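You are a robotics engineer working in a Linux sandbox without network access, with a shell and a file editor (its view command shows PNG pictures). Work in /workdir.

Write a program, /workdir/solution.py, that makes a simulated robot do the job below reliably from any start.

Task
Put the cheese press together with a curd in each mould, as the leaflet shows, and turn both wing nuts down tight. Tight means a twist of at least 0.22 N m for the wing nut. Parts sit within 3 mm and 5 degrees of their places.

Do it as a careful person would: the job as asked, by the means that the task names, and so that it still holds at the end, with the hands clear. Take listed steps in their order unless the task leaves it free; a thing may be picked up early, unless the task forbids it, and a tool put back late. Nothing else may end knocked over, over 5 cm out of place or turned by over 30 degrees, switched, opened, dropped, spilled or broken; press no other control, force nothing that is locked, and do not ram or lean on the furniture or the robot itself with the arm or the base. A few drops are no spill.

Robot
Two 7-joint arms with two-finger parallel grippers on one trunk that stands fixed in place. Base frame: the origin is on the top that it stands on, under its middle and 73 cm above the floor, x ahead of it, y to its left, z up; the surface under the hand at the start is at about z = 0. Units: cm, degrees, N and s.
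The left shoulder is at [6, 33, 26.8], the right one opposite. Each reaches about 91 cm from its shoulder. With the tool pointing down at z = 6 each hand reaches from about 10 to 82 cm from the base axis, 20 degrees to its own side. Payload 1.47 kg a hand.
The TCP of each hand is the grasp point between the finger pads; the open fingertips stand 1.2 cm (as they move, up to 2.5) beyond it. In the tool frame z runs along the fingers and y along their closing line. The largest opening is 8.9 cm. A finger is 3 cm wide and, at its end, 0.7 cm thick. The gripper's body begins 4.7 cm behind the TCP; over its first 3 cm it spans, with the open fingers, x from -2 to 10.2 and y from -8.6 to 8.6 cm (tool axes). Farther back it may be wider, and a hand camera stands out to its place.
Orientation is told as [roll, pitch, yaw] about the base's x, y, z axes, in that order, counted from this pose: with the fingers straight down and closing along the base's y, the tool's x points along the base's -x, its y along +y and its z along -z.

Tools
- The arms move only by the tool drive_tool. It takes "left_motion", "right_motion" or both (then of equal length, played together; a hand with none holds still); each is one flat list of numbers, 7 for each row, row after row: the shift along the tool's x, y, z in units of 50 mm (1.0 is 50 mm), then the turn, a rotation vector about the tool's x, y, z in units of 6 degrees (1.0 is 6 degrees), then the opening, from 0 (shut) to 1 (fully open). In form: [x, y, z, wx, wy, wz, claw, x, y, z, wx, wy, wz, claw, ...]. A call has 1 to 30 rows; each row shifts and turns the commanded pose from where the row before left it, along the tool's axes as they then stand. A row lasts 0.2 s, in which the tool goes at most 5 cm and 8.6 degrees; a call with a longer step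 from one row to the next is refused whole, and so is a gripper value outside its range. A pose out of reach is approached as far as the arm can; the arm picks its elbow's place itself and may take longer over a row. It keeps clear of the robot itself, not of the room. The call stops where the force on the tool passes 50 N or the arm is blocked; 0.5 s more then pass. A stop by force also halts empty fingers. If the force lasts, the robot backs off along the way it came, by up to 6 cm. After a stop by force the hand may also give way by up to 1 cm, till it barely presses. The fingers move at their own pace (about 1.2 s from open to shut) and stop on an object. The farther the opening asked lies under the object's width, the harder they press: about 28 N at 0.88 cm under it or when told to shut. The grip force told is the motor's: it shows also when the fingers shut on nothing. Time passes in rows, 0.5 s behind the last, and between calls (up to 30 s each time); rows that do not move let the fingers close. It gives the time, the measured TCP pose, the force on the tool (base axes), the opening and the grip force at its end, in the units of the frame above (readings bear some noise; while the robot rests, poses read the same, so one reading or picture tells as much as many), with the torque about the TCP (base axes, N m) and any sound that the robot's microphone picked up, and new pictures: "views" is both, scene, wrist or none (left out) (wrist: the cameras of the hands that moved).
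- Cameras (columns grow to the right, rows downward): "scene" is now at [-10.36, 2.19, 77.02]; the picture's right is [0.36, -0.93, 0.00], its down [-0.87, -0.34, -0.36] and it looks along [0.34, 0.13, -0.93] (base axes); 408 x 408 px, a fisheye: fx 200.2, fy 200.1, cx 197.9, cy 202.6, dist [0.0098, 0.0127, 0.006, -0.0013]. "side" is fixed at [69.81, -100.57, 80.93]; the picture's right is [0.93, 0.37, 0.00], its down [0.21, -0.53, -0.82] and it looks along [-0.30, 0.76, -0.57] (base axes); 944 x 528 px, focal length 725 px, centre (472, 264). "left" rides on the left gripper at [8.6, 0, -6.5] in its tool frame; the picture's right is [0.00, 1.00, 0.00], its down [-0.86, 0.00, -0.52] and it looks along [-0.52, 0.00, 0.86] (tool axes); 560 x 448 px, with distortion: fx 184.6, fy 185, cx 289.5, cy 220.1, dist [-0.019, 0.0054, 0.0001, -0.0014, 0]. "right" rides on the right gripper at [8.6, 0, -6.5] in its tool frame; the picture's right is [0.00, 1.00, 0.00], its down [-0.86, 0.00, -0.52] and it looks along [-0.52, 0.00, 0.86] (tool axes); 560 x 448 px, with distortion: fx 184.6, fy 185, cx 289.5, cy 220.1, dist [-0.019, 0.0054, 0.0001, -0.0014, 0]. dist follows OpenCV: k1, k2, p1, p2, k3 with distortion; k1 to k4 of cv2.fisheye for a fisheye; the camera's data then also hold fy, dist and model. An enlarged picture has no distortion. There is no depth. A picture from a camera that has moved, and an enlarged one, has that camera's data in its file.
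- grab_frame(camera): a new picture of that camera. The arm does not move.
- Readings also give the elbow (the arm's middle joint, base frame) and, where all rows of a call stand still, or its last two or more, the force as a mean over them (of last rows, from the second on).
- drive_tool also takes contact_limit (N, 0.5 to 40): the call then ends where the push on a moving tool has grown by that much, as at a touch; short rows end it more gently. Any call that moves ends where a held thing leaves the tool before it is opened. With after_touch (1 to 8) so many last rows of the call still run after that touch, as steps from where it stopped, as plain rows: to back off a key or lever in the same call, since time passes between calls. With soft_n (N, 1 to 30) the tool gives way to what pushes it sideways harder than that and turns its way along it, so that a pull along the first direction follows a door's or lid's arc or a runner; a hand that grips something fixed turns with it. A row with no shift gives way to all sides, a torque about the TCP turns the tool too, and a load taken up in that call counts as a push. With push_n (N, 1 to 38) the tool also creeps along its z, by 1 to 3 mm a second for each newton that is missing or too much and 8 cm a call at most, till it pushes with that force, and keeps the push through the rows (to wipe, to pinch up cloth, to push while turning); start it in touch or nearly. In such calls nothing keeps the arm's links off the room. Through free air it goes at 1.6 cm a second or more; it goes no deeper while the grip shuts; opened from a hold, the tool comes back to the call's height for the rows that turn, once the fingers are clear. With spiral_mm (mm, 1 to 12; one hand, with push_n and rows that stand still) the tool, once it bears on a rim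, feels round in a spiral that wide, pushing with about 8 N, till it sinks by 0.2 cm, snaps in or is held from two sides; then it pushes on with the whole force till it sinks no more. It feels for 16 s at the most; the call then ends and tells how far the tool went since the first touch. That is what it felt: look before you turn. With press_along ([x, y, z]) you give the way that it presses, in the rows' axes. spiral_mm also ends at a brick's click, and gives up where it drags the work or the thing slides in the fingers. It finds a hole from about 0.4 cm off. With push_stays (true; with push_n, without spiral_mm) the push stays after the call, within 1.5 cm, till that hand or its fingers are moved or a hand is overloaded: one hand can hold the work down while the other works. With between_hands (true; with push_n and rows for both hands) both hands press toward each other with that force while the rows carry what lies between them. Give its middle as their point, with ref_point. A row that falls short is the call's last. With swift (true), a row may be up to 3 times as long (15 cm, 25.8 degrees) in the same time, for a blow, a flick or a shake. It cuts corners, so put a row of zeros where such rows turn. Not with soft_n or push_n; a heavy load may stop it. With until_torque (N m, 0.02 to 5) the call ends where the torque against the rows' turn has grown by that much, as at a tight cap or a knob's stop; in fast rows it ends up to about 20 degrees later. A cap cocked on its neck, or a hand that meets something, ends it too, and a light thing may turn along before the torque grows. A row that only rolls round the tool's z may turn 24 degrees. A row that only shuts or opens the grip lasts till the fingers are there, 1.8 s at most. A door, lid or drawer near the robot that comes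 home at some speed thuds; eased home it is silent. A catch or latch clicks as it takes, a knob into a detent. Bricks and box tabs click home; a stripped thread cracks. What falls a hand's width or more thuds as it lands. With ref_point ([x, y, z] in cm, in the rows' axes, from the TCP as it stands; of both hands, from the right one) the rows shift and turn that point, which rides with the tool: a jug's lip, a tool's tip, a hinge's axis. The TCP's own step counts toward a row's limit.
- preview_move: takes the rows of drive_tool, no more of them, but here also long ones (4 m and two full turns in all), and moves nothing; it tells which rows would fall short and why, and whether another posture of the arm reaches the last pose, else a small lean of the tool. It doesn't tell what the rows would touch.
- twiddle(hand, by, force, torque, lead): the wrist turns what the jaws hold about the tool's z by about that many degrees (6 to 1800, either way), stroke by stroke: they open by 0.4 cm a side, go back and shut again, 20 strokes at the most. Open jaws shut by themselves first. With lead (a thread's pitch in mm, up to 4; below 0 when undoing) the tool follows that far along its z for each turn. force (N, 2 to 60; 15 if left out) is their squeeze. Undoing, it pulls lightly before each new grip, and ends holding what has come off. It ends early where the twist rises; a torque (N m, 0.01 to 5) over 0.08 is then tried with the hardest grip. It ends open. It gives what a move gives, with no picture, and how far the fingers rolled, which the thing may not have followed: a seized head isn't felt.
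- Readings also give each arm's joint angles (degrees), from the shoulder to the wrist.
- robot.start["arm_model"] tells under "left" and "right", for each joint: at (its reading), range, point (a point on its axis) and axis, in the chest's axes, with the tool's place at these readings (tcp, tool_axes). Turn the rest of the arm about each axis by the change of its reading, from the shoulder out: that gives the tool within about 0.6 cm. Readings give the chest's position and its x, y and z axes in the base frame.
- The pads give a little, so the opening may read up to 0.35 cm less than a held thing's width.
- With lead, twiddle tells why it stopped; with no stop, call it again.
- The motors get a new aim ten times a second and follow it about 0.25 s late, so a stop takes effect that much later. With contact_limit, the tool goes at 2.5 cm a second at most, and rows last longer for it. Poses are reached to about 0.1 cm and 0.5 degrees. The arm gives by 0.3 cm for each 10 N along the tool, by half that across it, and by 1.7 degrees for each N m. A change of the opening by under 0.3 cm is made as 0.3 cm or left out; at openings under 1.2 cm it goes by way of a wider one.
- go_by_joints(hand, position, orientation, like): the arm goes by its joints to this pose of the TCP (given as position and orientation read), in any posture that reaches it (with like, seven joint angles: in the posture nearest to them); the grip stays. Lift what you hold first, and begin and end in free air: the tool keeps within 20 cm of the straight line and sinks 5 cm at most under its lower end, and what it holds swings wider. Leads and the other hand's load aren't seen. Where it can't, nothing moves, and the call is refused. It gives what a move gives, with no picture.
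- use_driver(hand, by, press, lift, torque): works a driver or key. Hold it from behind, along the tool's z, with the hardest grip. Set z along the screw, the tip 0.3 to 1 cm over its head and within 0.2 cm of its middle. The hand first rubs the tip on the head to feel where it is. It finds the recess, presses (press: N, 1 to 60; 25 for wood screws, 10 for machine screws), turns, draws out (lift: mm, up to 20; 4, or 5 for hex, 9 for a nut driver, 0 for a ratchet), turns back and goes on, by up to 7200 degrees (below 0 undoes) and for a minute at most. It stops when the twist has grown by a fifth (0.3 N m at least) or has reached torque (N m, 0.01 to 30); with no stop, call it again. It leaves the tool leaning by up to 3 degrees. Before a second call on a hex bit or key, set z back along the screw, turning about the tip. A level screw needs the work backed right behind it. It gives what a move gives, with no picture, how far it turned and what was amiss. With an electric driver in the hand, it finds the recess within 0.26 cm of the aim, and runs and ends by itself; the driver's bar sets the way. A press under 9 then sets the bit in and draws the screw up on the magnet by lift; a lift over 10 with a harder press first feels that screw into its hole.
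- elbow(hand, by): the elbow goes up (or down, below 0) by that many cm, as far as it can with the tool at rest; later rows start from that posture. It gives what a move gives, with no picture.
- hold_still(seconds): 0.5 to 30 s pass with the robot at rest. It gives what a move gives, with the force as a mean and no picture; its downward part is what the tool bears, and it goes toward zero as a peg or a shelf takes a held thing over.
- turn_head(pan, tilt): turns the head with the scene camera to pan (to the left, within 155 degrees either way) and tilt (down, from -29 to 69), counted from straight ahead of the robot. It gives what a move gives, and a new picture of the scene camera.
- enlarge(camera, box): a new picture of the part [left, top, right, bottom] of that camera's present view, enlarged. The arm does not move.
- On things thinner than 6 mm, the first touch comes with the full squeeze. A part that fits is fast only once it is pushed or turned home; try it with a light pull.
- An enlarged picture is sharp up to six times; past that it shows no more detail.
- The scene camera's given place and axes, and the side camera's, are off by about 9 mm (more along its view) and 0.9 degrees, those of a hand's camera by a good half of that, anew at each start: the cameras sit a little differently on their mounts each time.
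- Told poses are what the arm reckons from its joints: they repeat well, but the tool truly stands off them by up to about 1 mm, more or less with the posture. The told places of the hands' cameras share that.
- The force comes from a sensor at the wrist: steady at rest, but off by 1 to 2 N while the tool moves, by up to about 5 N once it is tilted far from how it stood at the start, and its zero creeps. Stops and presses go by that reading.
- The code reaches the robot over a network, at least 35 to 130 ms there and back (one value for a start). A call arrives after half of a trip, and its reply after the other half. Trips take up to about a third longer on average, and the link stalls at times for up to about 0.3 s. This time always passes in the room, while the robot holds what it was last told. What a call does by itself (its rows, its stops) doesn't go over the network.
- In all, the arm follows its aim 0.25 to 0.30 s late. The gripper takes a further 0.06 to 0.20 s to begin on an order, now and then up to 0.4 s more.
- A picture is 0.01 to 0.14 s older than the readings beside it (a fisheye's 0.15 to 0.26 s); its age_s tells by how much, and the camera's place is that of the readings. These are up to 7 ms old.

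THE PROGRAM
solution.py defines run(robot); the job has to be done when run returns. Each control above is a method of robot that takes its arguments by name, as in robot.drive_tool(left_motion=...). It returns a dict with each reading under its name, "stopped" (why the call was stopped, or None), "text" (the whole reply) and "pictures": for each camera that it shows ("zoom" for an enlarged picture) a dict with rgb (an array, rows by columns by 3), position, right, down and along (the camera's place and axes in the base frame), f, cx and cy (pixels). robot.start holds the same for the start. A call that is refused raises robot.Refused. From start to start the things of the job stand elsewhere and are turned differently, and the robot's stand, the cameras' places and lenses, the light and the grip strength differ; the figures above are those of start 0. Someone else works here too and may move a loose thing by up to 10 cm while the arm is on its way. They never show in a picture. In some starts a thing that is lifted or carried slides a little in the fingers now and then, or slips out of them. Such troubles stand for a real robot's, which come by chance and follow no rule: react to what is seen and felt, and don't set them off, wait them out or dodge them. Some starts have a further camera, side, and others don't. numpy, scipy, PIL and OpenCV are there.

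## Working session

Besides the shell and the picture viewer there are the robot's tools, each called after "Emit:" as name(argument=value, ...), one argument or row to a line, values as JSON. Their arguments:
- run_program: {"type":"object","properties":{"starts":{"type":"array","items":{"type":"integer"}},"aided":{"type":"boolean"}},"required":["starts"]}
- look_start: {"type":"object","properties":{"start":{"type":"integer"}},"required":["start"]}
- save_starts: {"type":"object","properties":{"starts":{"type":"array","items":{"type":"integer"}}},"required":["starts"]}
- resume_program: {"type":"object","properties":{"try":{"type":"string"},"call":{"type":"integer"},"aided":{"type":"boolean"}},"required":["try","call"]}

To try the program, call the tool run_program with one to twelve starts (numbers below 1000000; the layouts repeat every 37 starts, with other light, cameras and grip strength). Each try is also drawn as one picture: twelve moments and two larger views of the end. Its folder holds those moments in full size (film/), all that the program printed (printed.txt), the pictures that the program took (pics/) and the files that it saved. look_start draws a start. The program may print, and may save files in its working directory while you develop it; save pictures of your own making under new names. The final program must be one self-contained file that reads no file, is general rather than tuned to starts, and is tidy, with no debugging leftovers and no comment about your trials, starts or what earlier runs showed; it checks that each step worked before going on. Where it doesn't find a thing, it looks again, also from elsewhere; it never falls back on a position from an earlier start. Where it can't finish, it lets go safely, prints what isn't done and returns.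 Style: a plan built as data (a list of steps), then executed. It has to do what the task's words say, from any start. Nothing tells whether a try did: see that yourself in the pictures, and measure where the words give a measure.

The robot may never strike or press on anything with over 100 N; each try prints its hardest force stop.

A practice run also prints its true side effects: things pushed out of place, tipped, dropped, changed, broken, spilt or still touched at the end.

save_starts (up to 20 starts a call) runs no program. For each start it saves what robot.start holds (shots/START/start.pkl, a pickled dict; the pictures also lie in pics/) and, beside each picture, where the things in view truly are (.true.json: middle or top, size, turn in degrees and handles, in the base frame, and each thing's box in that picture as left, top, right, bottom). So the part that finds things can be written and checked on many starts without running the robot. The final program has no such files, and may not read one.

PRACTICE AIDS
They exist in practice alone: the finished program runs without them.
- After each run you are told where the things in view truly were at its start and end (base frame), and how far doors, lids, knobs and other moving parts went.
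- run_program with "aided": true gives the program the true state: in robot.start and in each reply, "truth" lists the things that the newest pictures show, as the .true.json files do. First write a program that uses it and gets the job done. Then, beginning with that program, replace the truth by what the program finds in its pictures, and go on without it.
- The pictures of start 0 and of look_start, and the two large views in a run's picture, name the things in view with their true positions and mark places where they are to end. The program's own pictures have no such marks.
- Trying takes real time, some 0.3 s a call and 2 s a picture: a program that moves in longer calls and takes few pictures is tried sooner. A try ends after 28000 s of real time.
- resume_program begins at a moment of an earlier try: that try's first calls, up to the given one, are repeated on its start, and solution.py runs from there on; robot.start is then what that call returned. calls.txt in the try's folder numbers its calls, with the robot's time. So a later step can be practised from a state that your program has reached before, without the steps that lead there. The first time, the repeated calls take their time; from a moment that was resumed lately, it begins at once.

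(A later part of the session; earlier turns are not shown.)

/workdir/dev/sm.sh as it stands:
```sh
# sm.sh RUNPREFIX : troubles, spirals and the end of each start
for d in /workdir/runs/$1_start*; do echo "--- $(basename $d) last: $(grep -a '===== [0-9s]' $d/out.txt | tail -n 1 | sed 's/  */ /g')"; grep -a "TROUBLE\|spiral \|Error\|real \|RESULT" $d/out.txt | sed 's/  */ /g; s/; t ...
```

Emit:
run_program(
  starts=[3,4,5,6,8,9,13,16,20,27,29,30],
  aided=true,
)

```text
start 3: the program ran to its end; ended at 1530 s after 918 calls; force stops 0; side effects: none; picture: runs/032_start3/film.png
truly, at the start (base frame, cm): blue whey pan middle [24.5, 37.9, 2.0], turned -81.0 degrees; mould holder middle [38.8, 34.5, 2.7], turned -90.0 degrees; cheese mould middle [17.1, -17.0, 3.3], turned -101.0 degrees; curd round middle [33.2, -18.0, 3.1], turned -90.0 degrees; wooden plunger middle [41.5, -18.0, 4.6], turned -90.0 degrees; cheese mould middle [17.0, -26.5, 3.7], turned 30.0 degrees; curd round middle [32.5, -28.4, 3.1], turned -68.0 degrees; wooden plunger middle [41.5, -26.5, 4.6], turned -90.0 degrees; cheese mould middle [29.7, -38.9, 4.3], turned -156.0 degrees; curd round middle [49.6, -38.2, 3.1], turned 108.0 degrees; wooden plunger middle [41.5, -35.0, 4.6], turned -90.0 degrees; pale guide bar middle [20.3, 6.9, 1.7], turned 71.0 degrees; dark press bar middle [47.5, 4.0, 1.9], turned -90.0 degrees; red spacer middle [48.0, 31.0, 5.0], turned -90.0 degrees; thick washer middle [48.0, 43.0, 2.1], turned -90.0 degrees; red spacer middle [48.0, 25.5, 5.0], turned -90.0 degrees
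truly, at the end (base frame, cm): blue whey pan middle [35.6, 4.1, 4.1], turned 90.0 degrees; mould holder middle [35.8, 4.0, 5.2], turned -90.0 degrees; cheese mould middle [35.9, -2.7, 6.7], turned -100.0 degrees; curd round middle [35.7, 4.4, 5.9], turned -96.0 degrees; wooden plunger middle [35.8, 10.8, 11.6], turned -84.0 degrees; cheese mould middle [35.8, 10.8, 6.7], turned -46.0 degrees; curd round middle [36.0, -2.8, 5.9], turned -65.0 degrees; wooden plunger middle [35.8, -2.6, 11.6], turned -82.0 degrees; cheese mould middle [35.8, 4.1, 6.7], turned -156.0 degrees; curd round middle [35.9, 10.8, 6.0], turned 112.0 degrees; wooden plunger middle [35.8, 4.1, 11.6], turned -88.0 degrees; pale guide bar middle [35.6, 4.0, 12.3], turned 90.0 degrees; dark press bar middle [35.6, 3.9, 16.1], turned -90.0 degrees; red spacer middle [35.5, -10.3, 7.6], turned -101.0 degrees; thick washer middle [35.6, 18.1, 17.3], turned -92.0 degrees; red spacer middle [35.6, 18.2, 7.6], turned -85.0 degrees
The wing nuts took 0.85 and 1.23 N m.

start 4: the program ran to its end; ended at 1128 s after 591 calls; force stops 0; side effects: none; picture: runs/032_start4/film.png
truly, at the start (base frame, cm): blue whey pan middle [26.0, 39.5, 2.0], turned -90.0 degrees; mould holder middle [38.8, 39.5, 2.7], turned -90.0 degrees; cheese mould middle [24.5, -13.0, 4.3], turned -90.0 degrees; curd round middle [40.2, -12.4, 3.1], turned -6.0 degrees; wooden plunger middle [50.0, -14.1, 4.6], turned 11.0 degrees; cheese mould middle [14.4, -21.2, 3.3], turned 72.0 degrees; curd round middle [29.7, -22.2, 3.1], turned 62.0 degrees; wooden plunger middle [41.5, -21.5, 4.6], turned -90.0 degrees; cheese mould middle [24.5, -35.7, 3.9], turned 32.0 degrees; curd round middle [37.6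, -28.9, 3.1], turned 158.0 degrees; wooden plunger middle [53.4, -35.2, 4.1], turned 124.0 degrees; pale guide bar middle [23.5, 9.0, 1.7], turned -90.0 degrees; dark press bar middle [47.5, 9.0, 1.9], turned -90.0 degrees; red spacer middle [48.0, 36.0, 5.0], turned -90.0 degrees; thick washer middle [48.0, 48.0, 2.1], turned -90.0 degrees; red spacer middle [47.0, 28.3, 5.0], turned -123.0 degrees
truly, at the end (base frame, cm): blue whey pan middle [35.6, 9.0, 4.1], turned -90.0 degrees; mould holder middle [35.8, 9.0, 5.2], turned -90.0 degrees; cheese mould middle [35.8, 8.9, 6.7], turned -93.0 degrees; curd round middle [35.6, 15.8, 6.0], turned -17.0 degrees; wooden plunger middle [35.8, 2.2, 11.7], turned 16.0 degrees; cheese mould middle [35.8, 15.7, 6.7], turned 78.0 degrees; curd round middle [36.0, 2.0, 6.0], turned 65.0 degrees; wooden plunger middle [35.7, 8.9, 11.7], turned -88.0 degrees; cheese mould middle [35.9, 2.2, 6.7], turned 33.0 degrees; curd round middle [36.0, 8.9, 6.0], turned 159.0 degrees; wooden plunger middle [35.7, 15.7, 11.7], turned 150.0 degrees; pale guide bar middle [35.6, 9.0, 12.3], turned -90.0 degrees; dark press bar middle [35.5, 9.0, 16.2], turned -90.0 degrees; red spacer middle [35.5, -5.2, 7.6], turned -76.0 degrees; thick washer middle [35.5, -5.2, 17.3], turned -85.0 degrees; red spacer middle [35.4, 23.2, 7.6], turned -138.0 degrees

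start 5: the program ran to its end; ended at 347 s after 241 calls; force stops 0; side effects: none; picture: runs/032_start5/film.png
truly, at the start (base frame, cm): blue whey pan middle [25.7, 36.8, 2.0], turned 87.0 degrees; mould holder middle [38.8, 34.5, 2.7], turned -90.0 degrees; cheese mould middle [16.5, -9.2, 3.3], turned -69.0 degrees; curd round middle [33.2, -18.0, 3.1], turned -90.0 degrees; wooden plunger middle [50.6, -20.8, 4.6], turned 131.0 degrees; cheese mould middle [15.7, -25.0, 3.3], turned 53.0 degrees; curd round middle [33.2, -26.5, 3.1], turned -90.0 degrees; wooden plunger middle [39.7, -18.3, 4.6], turned -91.0 degrees; cheese mould middle [20.0, -40.3, 4.0], turned 29.0 degrees; curd round middle [33.2, -35.0, 3.1], turned -90.0 degrees; wooden plunger middle [41.5, -35.0, 4.6], turned -90.0 degrees; pale guide bar middle [23.5, 4.0, 1.7], turned -90.0 degrees; dark press bar middle [47.5, 4.0, 1.9], turned -90.0 degrees; red spacer middle [48.0, 31.0, 5.0], turned -90.0 degrees; thick washer middle [48.0, 43.0, 2.1], turned -90.0 degrees; red spacer middle [48.0, 25.5, 5.0], turned -90.0 degrees
truly, at the end (base frame, cm): blue whey pan middle [35.5, 4.1, 4.1], turned -90.0 degrees; mould holder middle [35.6, 4.1, 5.2], turned -90.0 degrees; cheese mould middle [35.7, 4.1, 6.8], turned -66.0 degrees; curd round middle [33.2, -18.0, 3.1], turned -90.0 degrees; wooden plunger middle [50.6, -20.8, 4.6], turned 131.0 degrees; cheese mould middle [35.7, -2.7, 6.8], turned 84.0 degrees; curd round middle [33.2, -26.5, 3.1], turned -90.0 degrees; wooden plunger middle [39.7, -18.3, 4.6], turned -91.0 degrees; cheese mould middle [20.3, -40.2, 4.0], turned 31.0 degrees; curd round middle [33.2, -35.0, 3.1], turned -90.0 degrees;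 wooden plunger middle [41.5, -35.0, 4.6], turned -90.0 degrees; pale guide bar middle [23.5, 4.0, 1.7], turned -90.0 degrees; dark press bar middle [47.5, 4.0, 1.9], turned -90.0 degrees; red spacer middle [48.0, 31.0, 5.0], turned -90.0 degrees; thick washer middle [48.0, 43.0, 2.1], turned -90.0 degrees; red spacer middle [48.0, 25.5, 5.0], turned -90.0 degrees

start 6: the program did not end by itself; ended at 79 s after 64 calls; force stops 0; side effects: none; picture: runs/032_start6/film.png
truly, at the start (base frame, cm): blue whey pan middle [26.0, 34.5, 2.0], turned -90.0 degrees; mould holder middle [38.8, 34.5, 2.7], turned -90.0 degrees; cheese mould middle [15.7, -19.3, 3.3], turned 53.0 degrees; curd round middle [33.2, -18.0, 3.1], turned -90.0 degrees; wooden plunger middle [41.5, -18.0, 4.6], turned -90.0 degrees; cheese mould middle [26.1, -23.5, 4.3], turned 97.0 degrees; curd round middle [33.2, -26.5, 3.1], turned -90.0 degrees; wooden plunger middle [41.5, -26.5, 4.6], turned -90.0 degrees; cheese mould middle [22.1, -35.1, 4.3], turned 103.0 degrees; curd round middle [31.7, -33.2, 3.1], turned 80.0 degrees; wooden plunger middle [39.9, -33.2, 4.6], turned -1.0 degrees; pale guide bar middle [19.5, 2.8, 1.5], turned -90.0 degrees; dark press bar middle [47.4, 6.7, 1.9], turned -88.0 degrees; red spacer middle [50.4, 30.2, 5.0], turned 139.0 degrees; thick washer middle [48.0, 43.0, 2.1], turned -90.0 degrees; red spacer middle [48.0, 25.5, 5.0], turned -90.0 degrees
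truly, at the end (base frame, cm): blue whey pan middle [26.0, 34.5, 2.0], turned -90.0 degrees; mould holder middle [38.8, 34.5, 2.7], turned -90.0 degrees; cheese mould middle [15.7, -19.3, 3.3], turned 53.0 degrees; curd round middle [33.2, -18.0, 3.1], turned -90.0 degrees; wooden plunger middle [41.5, -18.0, 4.6], turned -90.0 degrees; cheese mould middle [26.1, -23.5, 4.3], turned 97.0 degrees; curd round middle [33.2, -26.5, 3.1], turned -90.0 degrees; wooden plunger middle [41.5, -26.5, 4.6], turned -90.0 degrees; cheese mould middle [22.1, -35.1, 4.3], turned 103.0 degrees; curd round middle [31.7, -33.2, 3.1], turned 80.0 degrees; wooden plunger middle [39.9, -33.2, 4.6], turned -1.0 degrees; pale guide bar middle [19.5, 2.8, 1.5], turned -90.0 degrees; dark press bar middle [47.4, 6.7, 1.9], turned -88.0 degrees; red spacer middle [50.4, 30.2, 5.0], turned 139.0 degrees; thick washer middle [48.0, 43.0, 2.1], turned -90.0 degrees; red spacer middle [48.0, 25.5, 5.0], turned -90.0 degrees

start 8: the program ran to its end; ended at 1775 s after 1015 calls; force stops 0; side effects: none; picture: runs/032_start8/film.png
truly, at the start (base frame, cm): blue whey pan middle [26.0, 34.5, 2.0], turned -90.0 degrees; mould holder middle [38.8, 34.5, 2.7], turned -90.0 degrees; cheese mould middle [15.7, -6.6, 3.3], turned 76.0 degrees; curd round middle [33.2, -18.0, 3.1], turned -90.0 degrees; wooden plunger middle [41.5, -18.0, 4.6], turned -90.0 degrees; cheese mould middle [20.8, -27.1, 4.3], turned -98.0 degrees; curd round middle [32.7, -25.1, 3.1], turned -135.0 degrees; wooden plunger middle [41.5, -26.5, 4.6], turned -90.0 degrees; cheese mould middle [18.1, -35.0, 3.9], turned -88.0 degrees; curd round middle [27.9, -36.5, 3.1], turned 113.0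 degrees; wooden plunger middle [44.6, -40.6, 4.2], turned -10.0 degrees; pale guide bar middle [23.5, 4.0, 1.7], turned -90.0 degrees; dark press bar middle [47.5, 4.0, 1.9], turned -90.0 degrees; red spacer middle [47.7, 51.8, 0.9], turned 14.0 degrees; thick washer middle [48.0, 43.0, 2.1], turned -90.0 degrees; red spacer middle [48.0, 25.5, 5.0], turned -90.0 degrees
truly, at the end (base frame, cm): blue whey pan middle [35.5, 4.0, 4.1], turned -91.0 degrees; mould holder middle [35.5, 3.9, 5.2], turned -91.0 degrees; cheese mould middle [35.5, 3.9, 6.7], turned 71.0 degrees; curd round middle [35.6, 3.8, 5.9], turned -93.0 degrees; wooden plunger middle [35.5, 4.0, 11.6], turned -97.0 degrees; cheese mould middle [35.5, -2.8, 6.7], turned -57.0 degrees; curd round middle [35.5, -2.8, 5.9], turned -139.0 degrees; wooden plunger middle [35.4, -2.7, 11.6], turned -87.0 degrees; cheese mould middle [35.7, 10.6, 6.7], turned -147.0 degrees; curd round middle [35.7, 10.5, 5.9], turned 113.0 degrees; wooden plunger middle [35.7, 10.7, 11.6], turned -14.0 degrees; pale guide bar middle [35.5, 4.1, 12.3], turned -91.0 degrees; dark press bar middle [35.4, 4.0, 16.1], turned -91.0 degrees; red spacer middle [35.1, -10.1, 7.6], turned -143.0 degrees; thick washer middle [35.3, -10.1, 17.2], turned -154.0 degrees; red spacer middle [35.6, 18.3, 7.6], turned -83.0 degrees
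The wing nuts took 0.90 and 1.19 N m.

start 9: the program ran to its end; ended at 568 s after 339 calls; force stops 0; side effects: none; picture: runs/032_start9/film.png
truly, at the start (base frame, cm): blue whey pan middle [26.0, 34.5, 2.0], turned -90.0 degrees; mould holder middle [38.8, 34.5, 2.7], turned -90.0 degrees; cheese mould middle [15.2, -13.5, 3.3], turned 177.0 degrees; curd round middle [33.2, -18.0, 3.1], turned -90.0 degrees; wooden plunger middle [41.5, -18.0, 4.6], turned -90.0 degrees; cheese mould middle [16.7, -25.3, 3.7], turned -123.0 degrees; curd round middle [35.4, -27.1, 3.1], turned -32.0 degrees; wooden plunger middle [43.3, -29.5, 4.6], turned 138.0 degrees; cheese mould middle [18.3, -37.0, 3.9], turned -177.0 degrees; curd round middle [33.2, -35.0, 3.1], turned -90.0 degrees; wooden plunger middle [43.5, -41.0, 4.1], turned 15.0 degrees; pale guide bar middle [23.5, 4.0, 1.7], turned -90.0 degrees; dark press bar middle [47.5, 4.0, 1.9], turned -90.0 degrees; red spacer middle [45.9, 30.3, 5.0], turned -34.0 degrees; thick washer middle [48.0, 43.0, 2.1], turned -90.0 degrees; red spacer middle [48.0, 25.5, 5.0], turned -90.0 degrees
truly, at the end (base frame, cm): blue whey pan middle [35.5, 2.1, 4.4], turned -89.0 degrees; mould holder middle [35.4, 2.1, 5.5], turned -90.0 degrees; cheese mould middle [15.2, -13.5, 3.3], turned 177.0 degrees; curd round middle [33.2, -18.1, 3.1], turned -90.0 degrees; wooden plunger middle [41.5, -18.0, 4.6], turned -90.0 degrees; cheese mould middle [17.0, -25.1, 3.3], turned -128.0 degrees; curd round middle [35.4, -27.1, 3.1], turned -32.0 degrees; wooden plunger middle [43.3, -29.5, 4.6], turned 138.0 degrees; cheese mould middle [17.9, -37.0, 3.8], turned -176.0 degrees; curd round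 middle [33.2, -35.0, 3.1], turned -90.0 degrees; wooden plunger middle [43.6, -41.0, 4.1], turned 14.0 degrees; pale guide bar middle [23.5, 4.0, 1.7], turned -90.0 degrees; dark press bar middle [47.5, 4.0, 1.9], turned -90.0 degrees; red spacer middle [45.9, 30.3, 5.0], turned -34.0 degrees; thick washer middle [48.0, 43.0, 2.1], turned -90.0 degrees; red spacer middle [48.0, 25.5, 5.0], turned -90.0 degrees

start 13: the program ran to its end; ended at 1728 s after 967 calls; force stops 0; side effects: none; picture: runs/032_start13/film.png
truly, at the start (base frame, cm): blue whey pan middle [21.0, 29.5, 2.0], turned -90.0 degrees; mould holder middle [33.8, 29.5, 2.7], turned -90.0 degrees; cheese mould middle [15.8, -22.3, 4.3], turned 178.0 degrees; curd round middle [28.2, -23.0, 3.1], turned -90.0 degrees; wooden plunger middle [36.5, -23.0, 4.6], turned -90.0 degrees; cheese mould middle [19.5, -31.5, 4.3], turned -90.0 degrees; curd round middle [28.2, -31.5, 3.1], turned -90.0 degrees; wooden plunger middle [38.3, -33.7, 4.6], turned -104.0 degrees; cheese mould middle [21.1, -40.5, 4.3], turned 178.0 degrees; curd round middle [28.6, -38.5, 3.1], turned -102.0 degrees; wooden plunger middle [39.4, -43.3, 4.6], turned -35.0 degrees; pale guide bar middle [16.0, -1.3, 1.7], turned 82.0 degrees; dark press bar middle [42.5, -1.0, 1.9], turned -90.0 degrees; red spacer middle [41.1, 25.0, 5.0], turned 164.0 degrees; thick washer middle [43.0, 38.0, 2.1], turned -90.0 degrees; red spacer middle [43.0, 20.5, 5.0], turned -90.0 degrees
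truly, at the end (base frame, cm): blue whey pan middle [30.5, -0.9, 4.1], turned 90.0 degrees; mould holder middle [30.7, -1.0, 5.2], turned -90.0 degrees; cheese mould middle [30.9, 5.7, 6.7], turned 58.0 degrees; curd round middle [30.7, -0.5, 6.0], turned -96.0 degrees; wooden plunger middle [30.7, -0.9, 11.7], turned -88.0 degrees; cheese mould middle [30.8, -7.6, 6.7], turned -35.0 degrees; curd round middle [31.0, 5.6, 6.0], turned -138.0 degrees; wooden plunger middle [30.8, -7.7, 11.7], turned -106.0 degrees; cheese mould middle [30.8, -0.8, 6.7], turned 174.0 degrees; curd round middle [31.1, -7.8, 6.0], turned -109.0 degrees; wooden plunger middle [30.8, 5.7, 11.7], turned -31.0 degrees; pale guide bar middle [30.6, -1.1, 12.3], turned 90.0 degrees; dark press bar middle [30.6, -1.0, 16.2], turned -90.0 degrees; red spacer middle [30.5, 13.2, 7.6], turned 165.0 degrees; thick washer middle [42.9, 37.8, 2.3], turned -95.0 degrees; red spacer middle [30.5, -15.2, 7.6], turned -101.0 degrees

start 16: the program ran to its end; ended at 1084 s after 547 calls; force stops 0; side effects: none; picture: runs/032_start16/film.png
truly, at the start (base frame, cm): blue whey pan middle [21.0, 34.5, 2.0], turned -90.0 degrees; mould holder middle [33.8, 34.5, 2.7], turned -90.0 degrees; cheese mould middle [11.8, -18.8, 3.7], turned 168.0 degrees; curd round middle [28.2, -18.0, 3.1], turned -90.0 degrees; wooden plunger middle [35.2, -18.5, 4.6], turned -56.0 degrees; cheese mould middle [19.9, -28.1, 4.3], turned 72.0 degrees; curd round middle [28.2, -26.5, 3.1], turned -90.0 degrees; wooden plunger middle [36.5, -26.5, 4.6], turned -90.0 degrees; cheese mould middle [19.3, -40.5, 3.9], turned 175.0 degrees; curd round middle [27.2, -37.5, 3.1], turned 28.0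 degrees; wooden plunger middle [48.7, -35.5, 4.2], turned 161.0 degrees; pale guide bar middle [18.5, 4.0, 1.7], turned -90.0 degrees; dark press bar middle [42.5, 4.0, 1.9], turned -90.0 degrees; red spacer middle [44.7, 33.0, 5.0], turned 173.0 degrees; thick washer middle [43.0, 43.0, 2.1], turned -90.0 degrees; red spacer middle [44.7, 23.2, 5.0], turned 88.0 degrees
truly, at the end (base frame, cm): blue whey pan middle [30.7, 4.0, 4.1], turned -90.0 degrees; mould holder middle [30.9, 4.1, 5.2], turned -90.0 degrees; cheese mould middle [31.0, 10.7, 6.7], turned 167.0 degrees; curd round middle [31.1, 3.8, 6.0], turned -92.0 degrees; wooden plunger middle [30.8, 3.9, 11.7], turned -61.0 degrees; cheese mould middle [30.8, -2.6, 6.7], turned 122.0 degrees; curd round middle [30.9, -2.7, 6.0], turned -103.0 degrees; wooden plunger middle [30.7, -2.7, 11.7], turned -89.0 degrees; cheese mould middle [30.9, 4.0, 6.7], turned -125.0 degrees; curd round middle [30.9, 10.7, 6.0], turned 28.0 degrees; wooden plunger middle [30.8, 10.7, 11.7], turned 165.0 degrees; pale guide bar middle [30.6, 4.0, 12.3], turned -90.0 degrees; dark press bar middle [30.5, 4.0, 16.2], turned -90.0 degrees; red spacer middle [30.5, -10.3, 7.6], turned 170.0 degrees; thick washer middle [30.6, -10.2, 17.3], turned -95.0 degrees; red spacer middle [30.6, 18.2, 7.6], turned 79.0 degrees

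start 20: the program ran to its end; ended at 1488 s after 927 calls; force stops 0; side effects: none; picture: runs/032_start20/film.png
truly, at the start (base frame, cm): blue whey pan middle [21.0, 39.5, 2.0], turned -90.0 degrees; mould holder middle [33.8, 39.5, 2.7], turned -90.0 degrees; cheese mould middle [12.1, 0.1, 3.3], turned -3.0 degrees; curd round middle [28.2, -13.0, 3.1], turned -90.0 degrees; wooden plunger middle [36.5, -13.0, 4.6], turned -90.0 degrees; cheese mould middle [8.8, -20.1, 3.3], turned 126.0 degrees; curd round middle [29.0, -23.4, 3.1], turned -163.0 degrees; wooden plunger middle [36.5, -21.5, 4.6], turned -90.0 degrees; cheese mould middle [20.5, -35.4, 4.0], turned 67.0 degrees; curd round middle [46.9, -13.6, 3.1], turned -111.0 degrees; wooden plunger middle [36.6, -33.9, 4.6], turned 170.0 degrees; pale guide bar middle [18.5, 9.0, 1.7], turned -90.0 degrees; dark press bar middle [42.5, 9.0, 1.9], turned -90.0 degrees; red spacer middle [41.6, 37.6, 5.0], turned 152.0 degrees; thick washer middle [43.0, 48.0, 2.1], turned -90.0 degrees; red spacer middle [43.0, 30.5, 5.0], turned -90.0 degrees
truly, at the end (base frame, cm): blue whey pan middle [30.6, 8.9, 4.1], turned -90.0 degrees; mould holder middle [30.6, 8.9, 5.2], turned -90.0 degrees; cheese mould middle [30.6, 8.8, 6.7], turned -2.0 degrees; curd round middle [30.4, 2.5, 6.0], turned -72.0 degrees; wooden plunger middle [30.5, 2.4, 11.7], turned -90.0 degrees; cheese mould middle [30.6, 15.7, 6.7], turned -14.0 degrees; curd round middle [30.4, 8.8, 6.0], turned -163.0 degrees; wooden plunger middle [30.6, 8.9, 11.7], turned -85.0 degrees; cheese mould middle [30.5, 2.3, 6.7], turned 84.0 degrees; curd round middle [30.5, 15.9, 6.0], turned -113.0 degrees; wooden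 plunger middle [30.6, 15.8, 11.7], turned 164.0 degrees; pale guide bar middle [30.6, 9.0, 12.3], turned -90.0 degrees; dark press bar middle [30.5, 8.9, 16.2], turned -90.0 degrees; red spacer middle [30.5, -5.3, 7.6], turned 151.0 degrees; thick washer middle [30.6, 23.1, 17.3], turned -100.0 degrees; red spacer middle [30.6, 23.0, 7.6], turned -95.0 degrees
The wing nuts took 0.75 and 0.90 N m.

start 27: the program ran to its end; ended at 1367 s after 793 calls; force stops 0; side effects: none; picture: runs/032_start27/film.png
truly, at the start (base frame, cm): blue whey pan middle [26.0, 4.5, 2.0], turned -90.0 degrees; mould holder middle [38.8, 4.5, 2.7], turned -90.0 degrees; cheese mould middle [15.0, -43.6, 3.3], turned 118.0 degrees; curd round middle [33.2, -48.0, 3.1], turned -90.0 degrees; wooden plunger middle [41.5, -48.0, 4.6], turned -90.0 degrees; cheese mould middle [13.8, -58.5, 3.3], turned -124.0 degrees; curd round middle [31.4, -55.7, 3.1], turned -49.0 degrees; wooden plunger middle [41.5, -56.5, 4.6], turned -90.0 degrees; cheese mould middle [24.5, -65.0, 4.3], turned -90.0 degrees; curd round middle [33.2, -65.0, 3.1], turned -90.0 degrees; wooden plunger middle [50.7, -70.6, 4.2], turned 149.0 degrees; pale guide bar middle [24.0, -27.3, 1.7], turned -93.0 degrees; dark press bar middle [47.5, -26.0, 1.9], turned -90.0 degrees; red spacer middle [50.0, -0.3, 5.0], turned -67.0 degrees; thick washer middle [48.0, 13.0, 2.1], turned -90.0 degrees; red spacer middle [49.5, -6.8, 5.0], turned 171.0 degrees
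truly, at the end (base frame, cm): blue whey pan middle [35.6, -26.1, 4.1], turned -90.0 degrees; mould holder middle [35.7, -26.2, 5.2], turned -91.0 degrees; cheese mould middle [35.9, -19.5, 6.8], turned 85.0 degrees; curd round middle [35.9, -32.9, 10.2], turned -94.0 degrees; wooden plunger middle [41.5, -48.0, 4.6], turned -90.0 degrees; cheese mould middle [35.6, -33.0, 6.7], turned -124.0 degrees; curd round middle [35.4, -33.2, 6.0], turned -56.0 degrees; wooden plunger middle [41.5, -56.5, 4.6], turned -90.0 degrees; cheese mould middle [35.8, -26.2, 6.8], turned -90.0 degrees; curd round middle [35.7, -26.4, 6.0], turned -90.0 degrees; wooden plunger middle [50.8, -70.6, 4.2], turned 149.0 degrees; pale guide bar middle [24.0, -27.3, 1.7], turned -93.0 degrees; dark press bar middle [47.5, -26.0, 1.9], turned -90.0 degrees; red spacer middle [50.0, -0.3, 5.0], turned -67.0 degrees; thick washer middle [48.0, 13.0, 2.1], turned -90.0 degrees; red spacer middle [49.5, -6.8, 5.0], turned 171.0 degrees

start 29: the program did not end by itself; ended at 82 s after 65 calls; force stops 0; side effects: none; picture: runs/032_start29/film.png
truly, at the start (base frame, cm): blue whey pan middle [26.0, 34.5, 2.0], turned -90.0 degrees; mould holder middle [38.8, 34.5, 2.7], turned -90.0 degrees; cheese mould middle [24.5, -18.0, 4.3], turned -90.0 degrees; curd round middle [25.6, -29.6, 3.1], turned 20.0 degrees; wooden plunger middle [41.5, -18.0, 4.6], turned -90.0 degrees; cheese mould middle [16.5, -23.5, 3.3], turned -173.0 degrees; curd round middle [34.0, -26.0, 3.1], turned 120.0 degrees; wooden plunger middle [41.5, -26.5, 4.6], turned -90.0 degrees; cheese mould middle [31.1, -38.5, 4.3], turned 81.0 degrees; curd round middle [53.3, -37.5, 2.7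], turned 3.0 degrees; wooden plunger middle [41.3, -38.5, 4.6], turned -153.0 degrees; pale guide bar middle [14.2, 5.6, 1.3], turned -69.0 degrees; dark press bar middle [47.5, 4.0, 1.9], turned -90.0 degrees; red spacer middle [50.0, 30.5, 5.0], turned 122.0 degrees; thick washer middle [48.0, 43.0, 2.1], turned -90.0 degrees; red spacer middle [45.6, 22.7, 5.0], turned -178.0 degrees
truly, at the end (base frame, cm): blue whey pan middle [26.0, 34.5, 2.0], turned -90.0 degrees; mould holder middle [38.8, 34.5, 2.7], turned -90.0 degrees; cheese mould middle [24.5, -18.0, 4.3], turned -90.0 degrees; curd round middle [25.6, -29.6, 3.1], turned 20.0 degrees; wooden plunger middle [41.5, -18.0, 4.6], turned -90.0 degrees; cheese mould middle [16.5, -23.5, 3.3], turned -173.0 degrees; curd round middle [34.0, -26.0, 3.1], turned 120.0 degrees; wooden plunger middle [41.5, -26.5, 4.6], turned -90.0 degrees; cheese mould middle [31.1, -38.5, 4.3], turned 81.0 degrees; curd round middle [53.3, -37.5, 2.7], turned 3.0 degrees; wooden plunger middle [41.3, -38.5, 4.6], turned -153.0 degrees; pale guide bar middle [14.2, 5.6, 1.3], turned -69.0 degrees; dark press bar middle [47.5, 4.0, 1.9], turned -90.0 degrees; red spacer middle [50.0, 30.5, 5.0], turned 122.0 degrees; thick washer middle [48.0, 43.0, 2.1], turned -90.0 degrees; red spacer middle [45.6, 22.7, 5.0], turned -178.0 degrees

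start 30: the program ran to its end; ended at 1909 s after 1064 calls; force stops 0; side effects: none; picture: runs/032_start30/film.png
truly, at the start (base frame, cm): blue whey pan middle [26.0, 24.5, 2.0], turned -90.0 degrees; mould holder middle [38.8, 24.5, 2.7], turned -90.0 degrees; cheese mould middle [21.9, -24.3, 4.3], turned 23.0 degrees; curd round middle [33.2, -28.0, 3.1], turned -90.0 degrees; wooden plunger middle [41.5, -28.0, 4.6], turned -90.0 degrees; cheese mould middle [21.6, -36.8, 4.3], turned -18.0 degrees; curd round middle [33.2, -36.5, 3.1], turned -90.0 degrees; wooden plunger middle [42.4, -38.9, 4.6], turned -178.0 degrees; cheese mould middle [24.5, -45.0, 4.3], turned -90.0 degrees; curd round middle [37.3, -46.8, 3.1], turned 152.0 degrees; wooden plunger middle [54.0, -47.8, 4.1], turned 114.0 degrees; pale guide bar middle [15.6, 3.2, 0.7], turned 95.0 degrees; dark press bar middle [47.5, -6.0, 1.9], turned -90.0 degrees; red spacer middle [47.9, 42.1, 1.1], turned -171.0 degrees; thick washer middle [48.0, 33.0, 2.1], turned -90.0 degrees; red spacer middle [49.4, 15.5, 5.0], turned -126.0 degrees
truly, at the end (base frame, cm): blue whey pan middle [35.8, -6.0, 4.1], turned 89.0 degrees; mould holder middle [35.8, -6.0, 5.2], turned -91.0 degrees; cheese mould middle [35.9, -12.7, 6.7], turned 26.0 degrees; curd round middle [36.0, -12.7, 5.9], turned -97.0 degrees; wooden plunger middle [35.8, -12.8, 11.6], turned -84.0 degrees; cheese mould middle [35.9, 0.6, 6.7], turned -26.0 degrees; curd round middle [35.8, 0.6, 5.9], turned -152.0 degrees; wooden plunger middle [35.8, -6.1, 11.6], turned 179.0 degrees; cheese mould middle [35.9, -6.0, 6.7], turned -91.0 degrees; curd round middle [35.9, -6.1, 5.9], turned 148.0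 degrees; wooden plunger middle [35.9, 0.5, 11.6], turned 108.0 degrees; pale guide bar middle [35.7, -6.2, 12.3], turned 90.0 degrees; dark press bar middle [35.7, -6.2, 16.1], turned -91.0 degrees; red spacer middle [35.5, -20.3, 7.6], turned -166.0 degrees; thick washer middle [35.4, -20.3, 17.2], turned -54.0 degrees; red spacer middle [35.8, 8.1, 7.6], turned -124.0 degrees
The wing nuts took 0.80 and 1.03 N m.
```

```bash
cd /workdir; bash dev/sm.sh 032 110 | grep -v "spiral \["
```

```text
--- 032_start13 last:  876.2 #508 ===== 16
 347.8 #210 T the fingers missed the curd
 460.0 #273 T the right hand did not get there: the held thing left the tool
 821.1 #473 T the fingers missed the washer
 885.5 #515 T the washer is no longer where it was
 996.6 #587 T no plunger is to be seen
1294.8 #738 T no curd is to be seen
1728.2 #967 real 2513.24
--- 032_start16 last:  903.5 #537 ===== 18
 286.4 #188 T the fingers met something beside the mould
 903.5 #537 T no hand can take a wing nut
1083.9 #547 real 2017.09
--- 032_start20 last: 1481.2 #925 ===== 22
 821.8 #502 T the right hand did not get there: the held thing left the tool
1481.2 #925 RESULT done 2
1488.3 #927 real 2751.25
--- 032_start27 last:  301.4 #191 ===== 06
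 338.8 #211 T curd 2 does not sit in its place
 356.6 #220 T the right hand did not get there: the held thing left the tool
 401.7 #249 T curd 2 is not to be seen in its place
 531.3 #323 T the curd is no longer where it was
 769.1 #467 T no curd is to be seen
 927.3 #557 T curd 2 is not to be seen in its place
1051.6 #631 T the curd is no longer where it was
1161.5 #701 T no curd is to be seen
1356.6 #790 T curd 2 is not to be seen in its place
1367.1 #793 real 1982.65
--- 032_start29 last: 
--- 032_start3 last: 1526.7 #916 ===== 22
 446.7 #249 T the fingers missed the plunger
1526.7 #916 RESULT done 1
1530.1 #918 real 2858.18
--- 032_start30 last: 1902.6 #1062 ===== 22
 313.0 #178 T the right hand did not get there: the held thing left the tool
 462.5 #258 T the fingers missed the curd
 865.7 #468 T the washer is not as it should be between the fingers
 869.1 #470 T the left hand did not get there: the held thing left the tool
 912.3 #494 T no washer is to be seen
1902.6 #1062 RESULT done 6
1909.2 #1064 real 3216.85
--- 032_start4 last:  971.9 #583 ===== 18
 433.9 #259 T the left hand did not get there: the held thing left the tool
 451.5 #272 T the curd is no longer where it was
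 733.8 #433 T the left hand did not get there: the held thing left the tool
 971.9 #583 T no hand can take a wing nut
1128.3 #591 real 1977.96
--- 032_start5 last:  275.7 #176 ===== 04
 140.6 #92 T the pan does not sit in its place
 287.4 #185 T no hand can take a mould
 342.5 #241 real 980.64
--- 032_start6 last: 
--- 032_start8 last: 1767.7 #1013 ===== 22
 317.0 #188 T the fingers missed the curd
 356.5 #209 T the right hand did not get there: the held thing left the tool
 665.6 #377 T the spacer has shifted
1767.7 #1013 RESULT done 3
1774.7 #1015 real 3375.75
--- 032_start9 last:  182.5 #121 ===== 01
 143.2 #96 T the pan does not sit in its place
 225.7 #147 T the mould holder does not sit in its place
 260.5 #169 T the mould holder does not sit in its place
 338.1 #214 T the mould holder does not sit in its place
 390.2 #238 T the mould holder does not sit in its place
 453.3 #271 T the mould holder does not sit in its place
 534.5 #317 T the mould holder does not sit in its place
 568.4 #339 real 1387.17
```

```bash
cd /workdir && for s in 6 29; do echo "-- $s"; cat runs/032_start$s/printed.txt | tail -5; tail -n 3 runs/032_start$s/out.txt | cut -c1-200; tail -n 2 runs/032_start$s/calls.txt | cut -c1-200; ls runs/032_start$s | head; done; free -m; for s in 3 8 20 30; do echo "-- $s"; grep -a " stroke " runs/032_start$s/out.txt | tail -n +17 | sed 's/  */ /g; s/^ *[0-9.]* #[0-9]* stroke//; s/\[[^]]*\]//; s/ -\?[0-9]*:0\?/ /g' | cut -c1-200; done
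```

```text
-- 6
  78.5 #64   detect mould (0.80 m1.40 n615 [ 26 -24   1] 0) (0.75 m1.33 n606 [ 16 -19   0] 0) (0.83 m1.28 n473 [ 26 -24   7] 179) (0.76 m1.21 n461 [ 16 -19   7] 179)
  78.5 #64   detect curd (0.80 m1.38 n392 [ 33 -18   1] 1) (0.80 m1.35 n393 [ 33 -18   5] 179) (0.80 m1.32 n405 [ 33 -27   1] 1) (0.81 m1.32 n404 [ 33 -27   5] 179)
  78.5 #64   detect curd (0.81 m1.24 n422 [ 32 -33   5] 180) (0.81 m1.23 n422 [ 32 -33   1] 0) (0.37 m1.18 n395 [ 33 -34   3] 86) (0.36 m1.16 n391 [ 30 -32   3] 94)
63 78.5 s drive_tool
64 78.6 s enlarge
calls.txt
film
film.png
out.txt
pics
printed.txt
solution.py
-- 29
  82.2 #65 level left [35.54  4.19  1.01] [0.37 0.47 1.25]
  82.2 #65 level right [35.51  4.13  1.14] [ 0.08  0.75 -0.56]
  82.2 #65   base [ 0.01 -0.01  0.   -0.   -0.   -0.07] 0.89 1582
64 82.2 s drive_tool
65 82.3 s enlarge
calls.txt
film
film.png
out.txt
pics
printed.txt
solution.py
               total        used        free      shared  buff/cache   available
Mem:            3984         333        3634          13         248        3651
Swap:              0           0           0
-- 3
 False 90.63 1.68  0.00
 False 90.53 1.68  0.01
 False 90.50 1.68  0.01
 True 90.42 1.68  -0.02
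 False 90.39 1.68  -0.02
 True 90.97 1.68  0.01
 False 90.95 1.68  0.02
 True 90.69 1.68  0.01
 False 90.76 1.68  .13 .15 .15 .13 .14 .15 .18 .20 .20 .20 .25 .23 .24 .27 .29 .31 0.28
 True 90.93 1.68  .09 .14 .14 .16 .15 .15 .15 .19 .16 .15 .16 .17 .20 .18 .18 .18 .19 .18 .19 .24 .20 .23 .25 .25 .23 .25 .18 .28 1.04 1.03
 False 87.85 1.68  .00 .85 0.83
 True 97.61 1.68  1.23 1.23
-- 8
 False 90.48 1.67  0.06
 False 90.28 1.67  0.07
 False 90.67 1.67  0.08
 True 90.94 1.67  0.04
 False 90.61 1.67  0.08
 True 90.52 1.67  0.05
 False 90.81 1.67  0.09
 True 90.27 1.67  .10 0.11
 False 91.14 1.67  0.14
 True 86.05 1.67  .08 .12 .12 .11 .15 .12 .15 .16 .14 .16 .15 .17 .18 .17 .19 .24 .20 .21 .25 .28 .21 .29 .28 .31 .28 1.07 1.08
 False 91.45 1.67  .09 .18 .21 .21 .20 .24 .24 .23 .26 .24 .23 .28 .29 .31 .34 .37 .34 .35 .39 .41 .41 .90 0.96
 True 93.80 1.67  1.19 1.20
-- 20
 False 90.16 1.68  0.04
 False 90.20 1.68  0.02
 False 90.46 1.68  0.04
 True 91.04 1.68  0.07
 False 90.60 1.68  0.04
 True 90.47 1.68  0.05
 False 90.40 1.68  0.05
 True 90.41 1.68  .18 .14 .28 .35 .45 .49 .59 .76 0.77
 False 91.03 1.68  .21 .28 .27 .28 .29 .31 .31 .40 .40 .38 .45 .44 .45 .51 .51 .53 .54 .56 .59 .60 .65 .65 .66 .68 .75 0.75
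 True -24.09 1.68  .90 0.93
-- 30
 False 89.44 1.68  0.03
 False 89.78 1.68  0.03
 False 89.59 1.68  0.02
 True 90.27 1.68  -0.02
 False 90.52 1.68  0.01
 True 90.12 1.68  0.01
 False 89.33 1.68  0.01
 True 89.90 1.68  0.03
 False 88.61 1.68  0.09
 True 90.45 1.68  .18 .20 .18 .25 .27 .22 .21 .31 .32 .32 .32 .43 .45 .39 .46 .51 .51 .64 .62 .70 .75 0.73
 False 89.02 1.68  .16 .37 .35 .44 .47 .50 .41 .45 .49 .55 .55 .80 0.78
 True 107.39 1.72  .57 1.03 1.01
```

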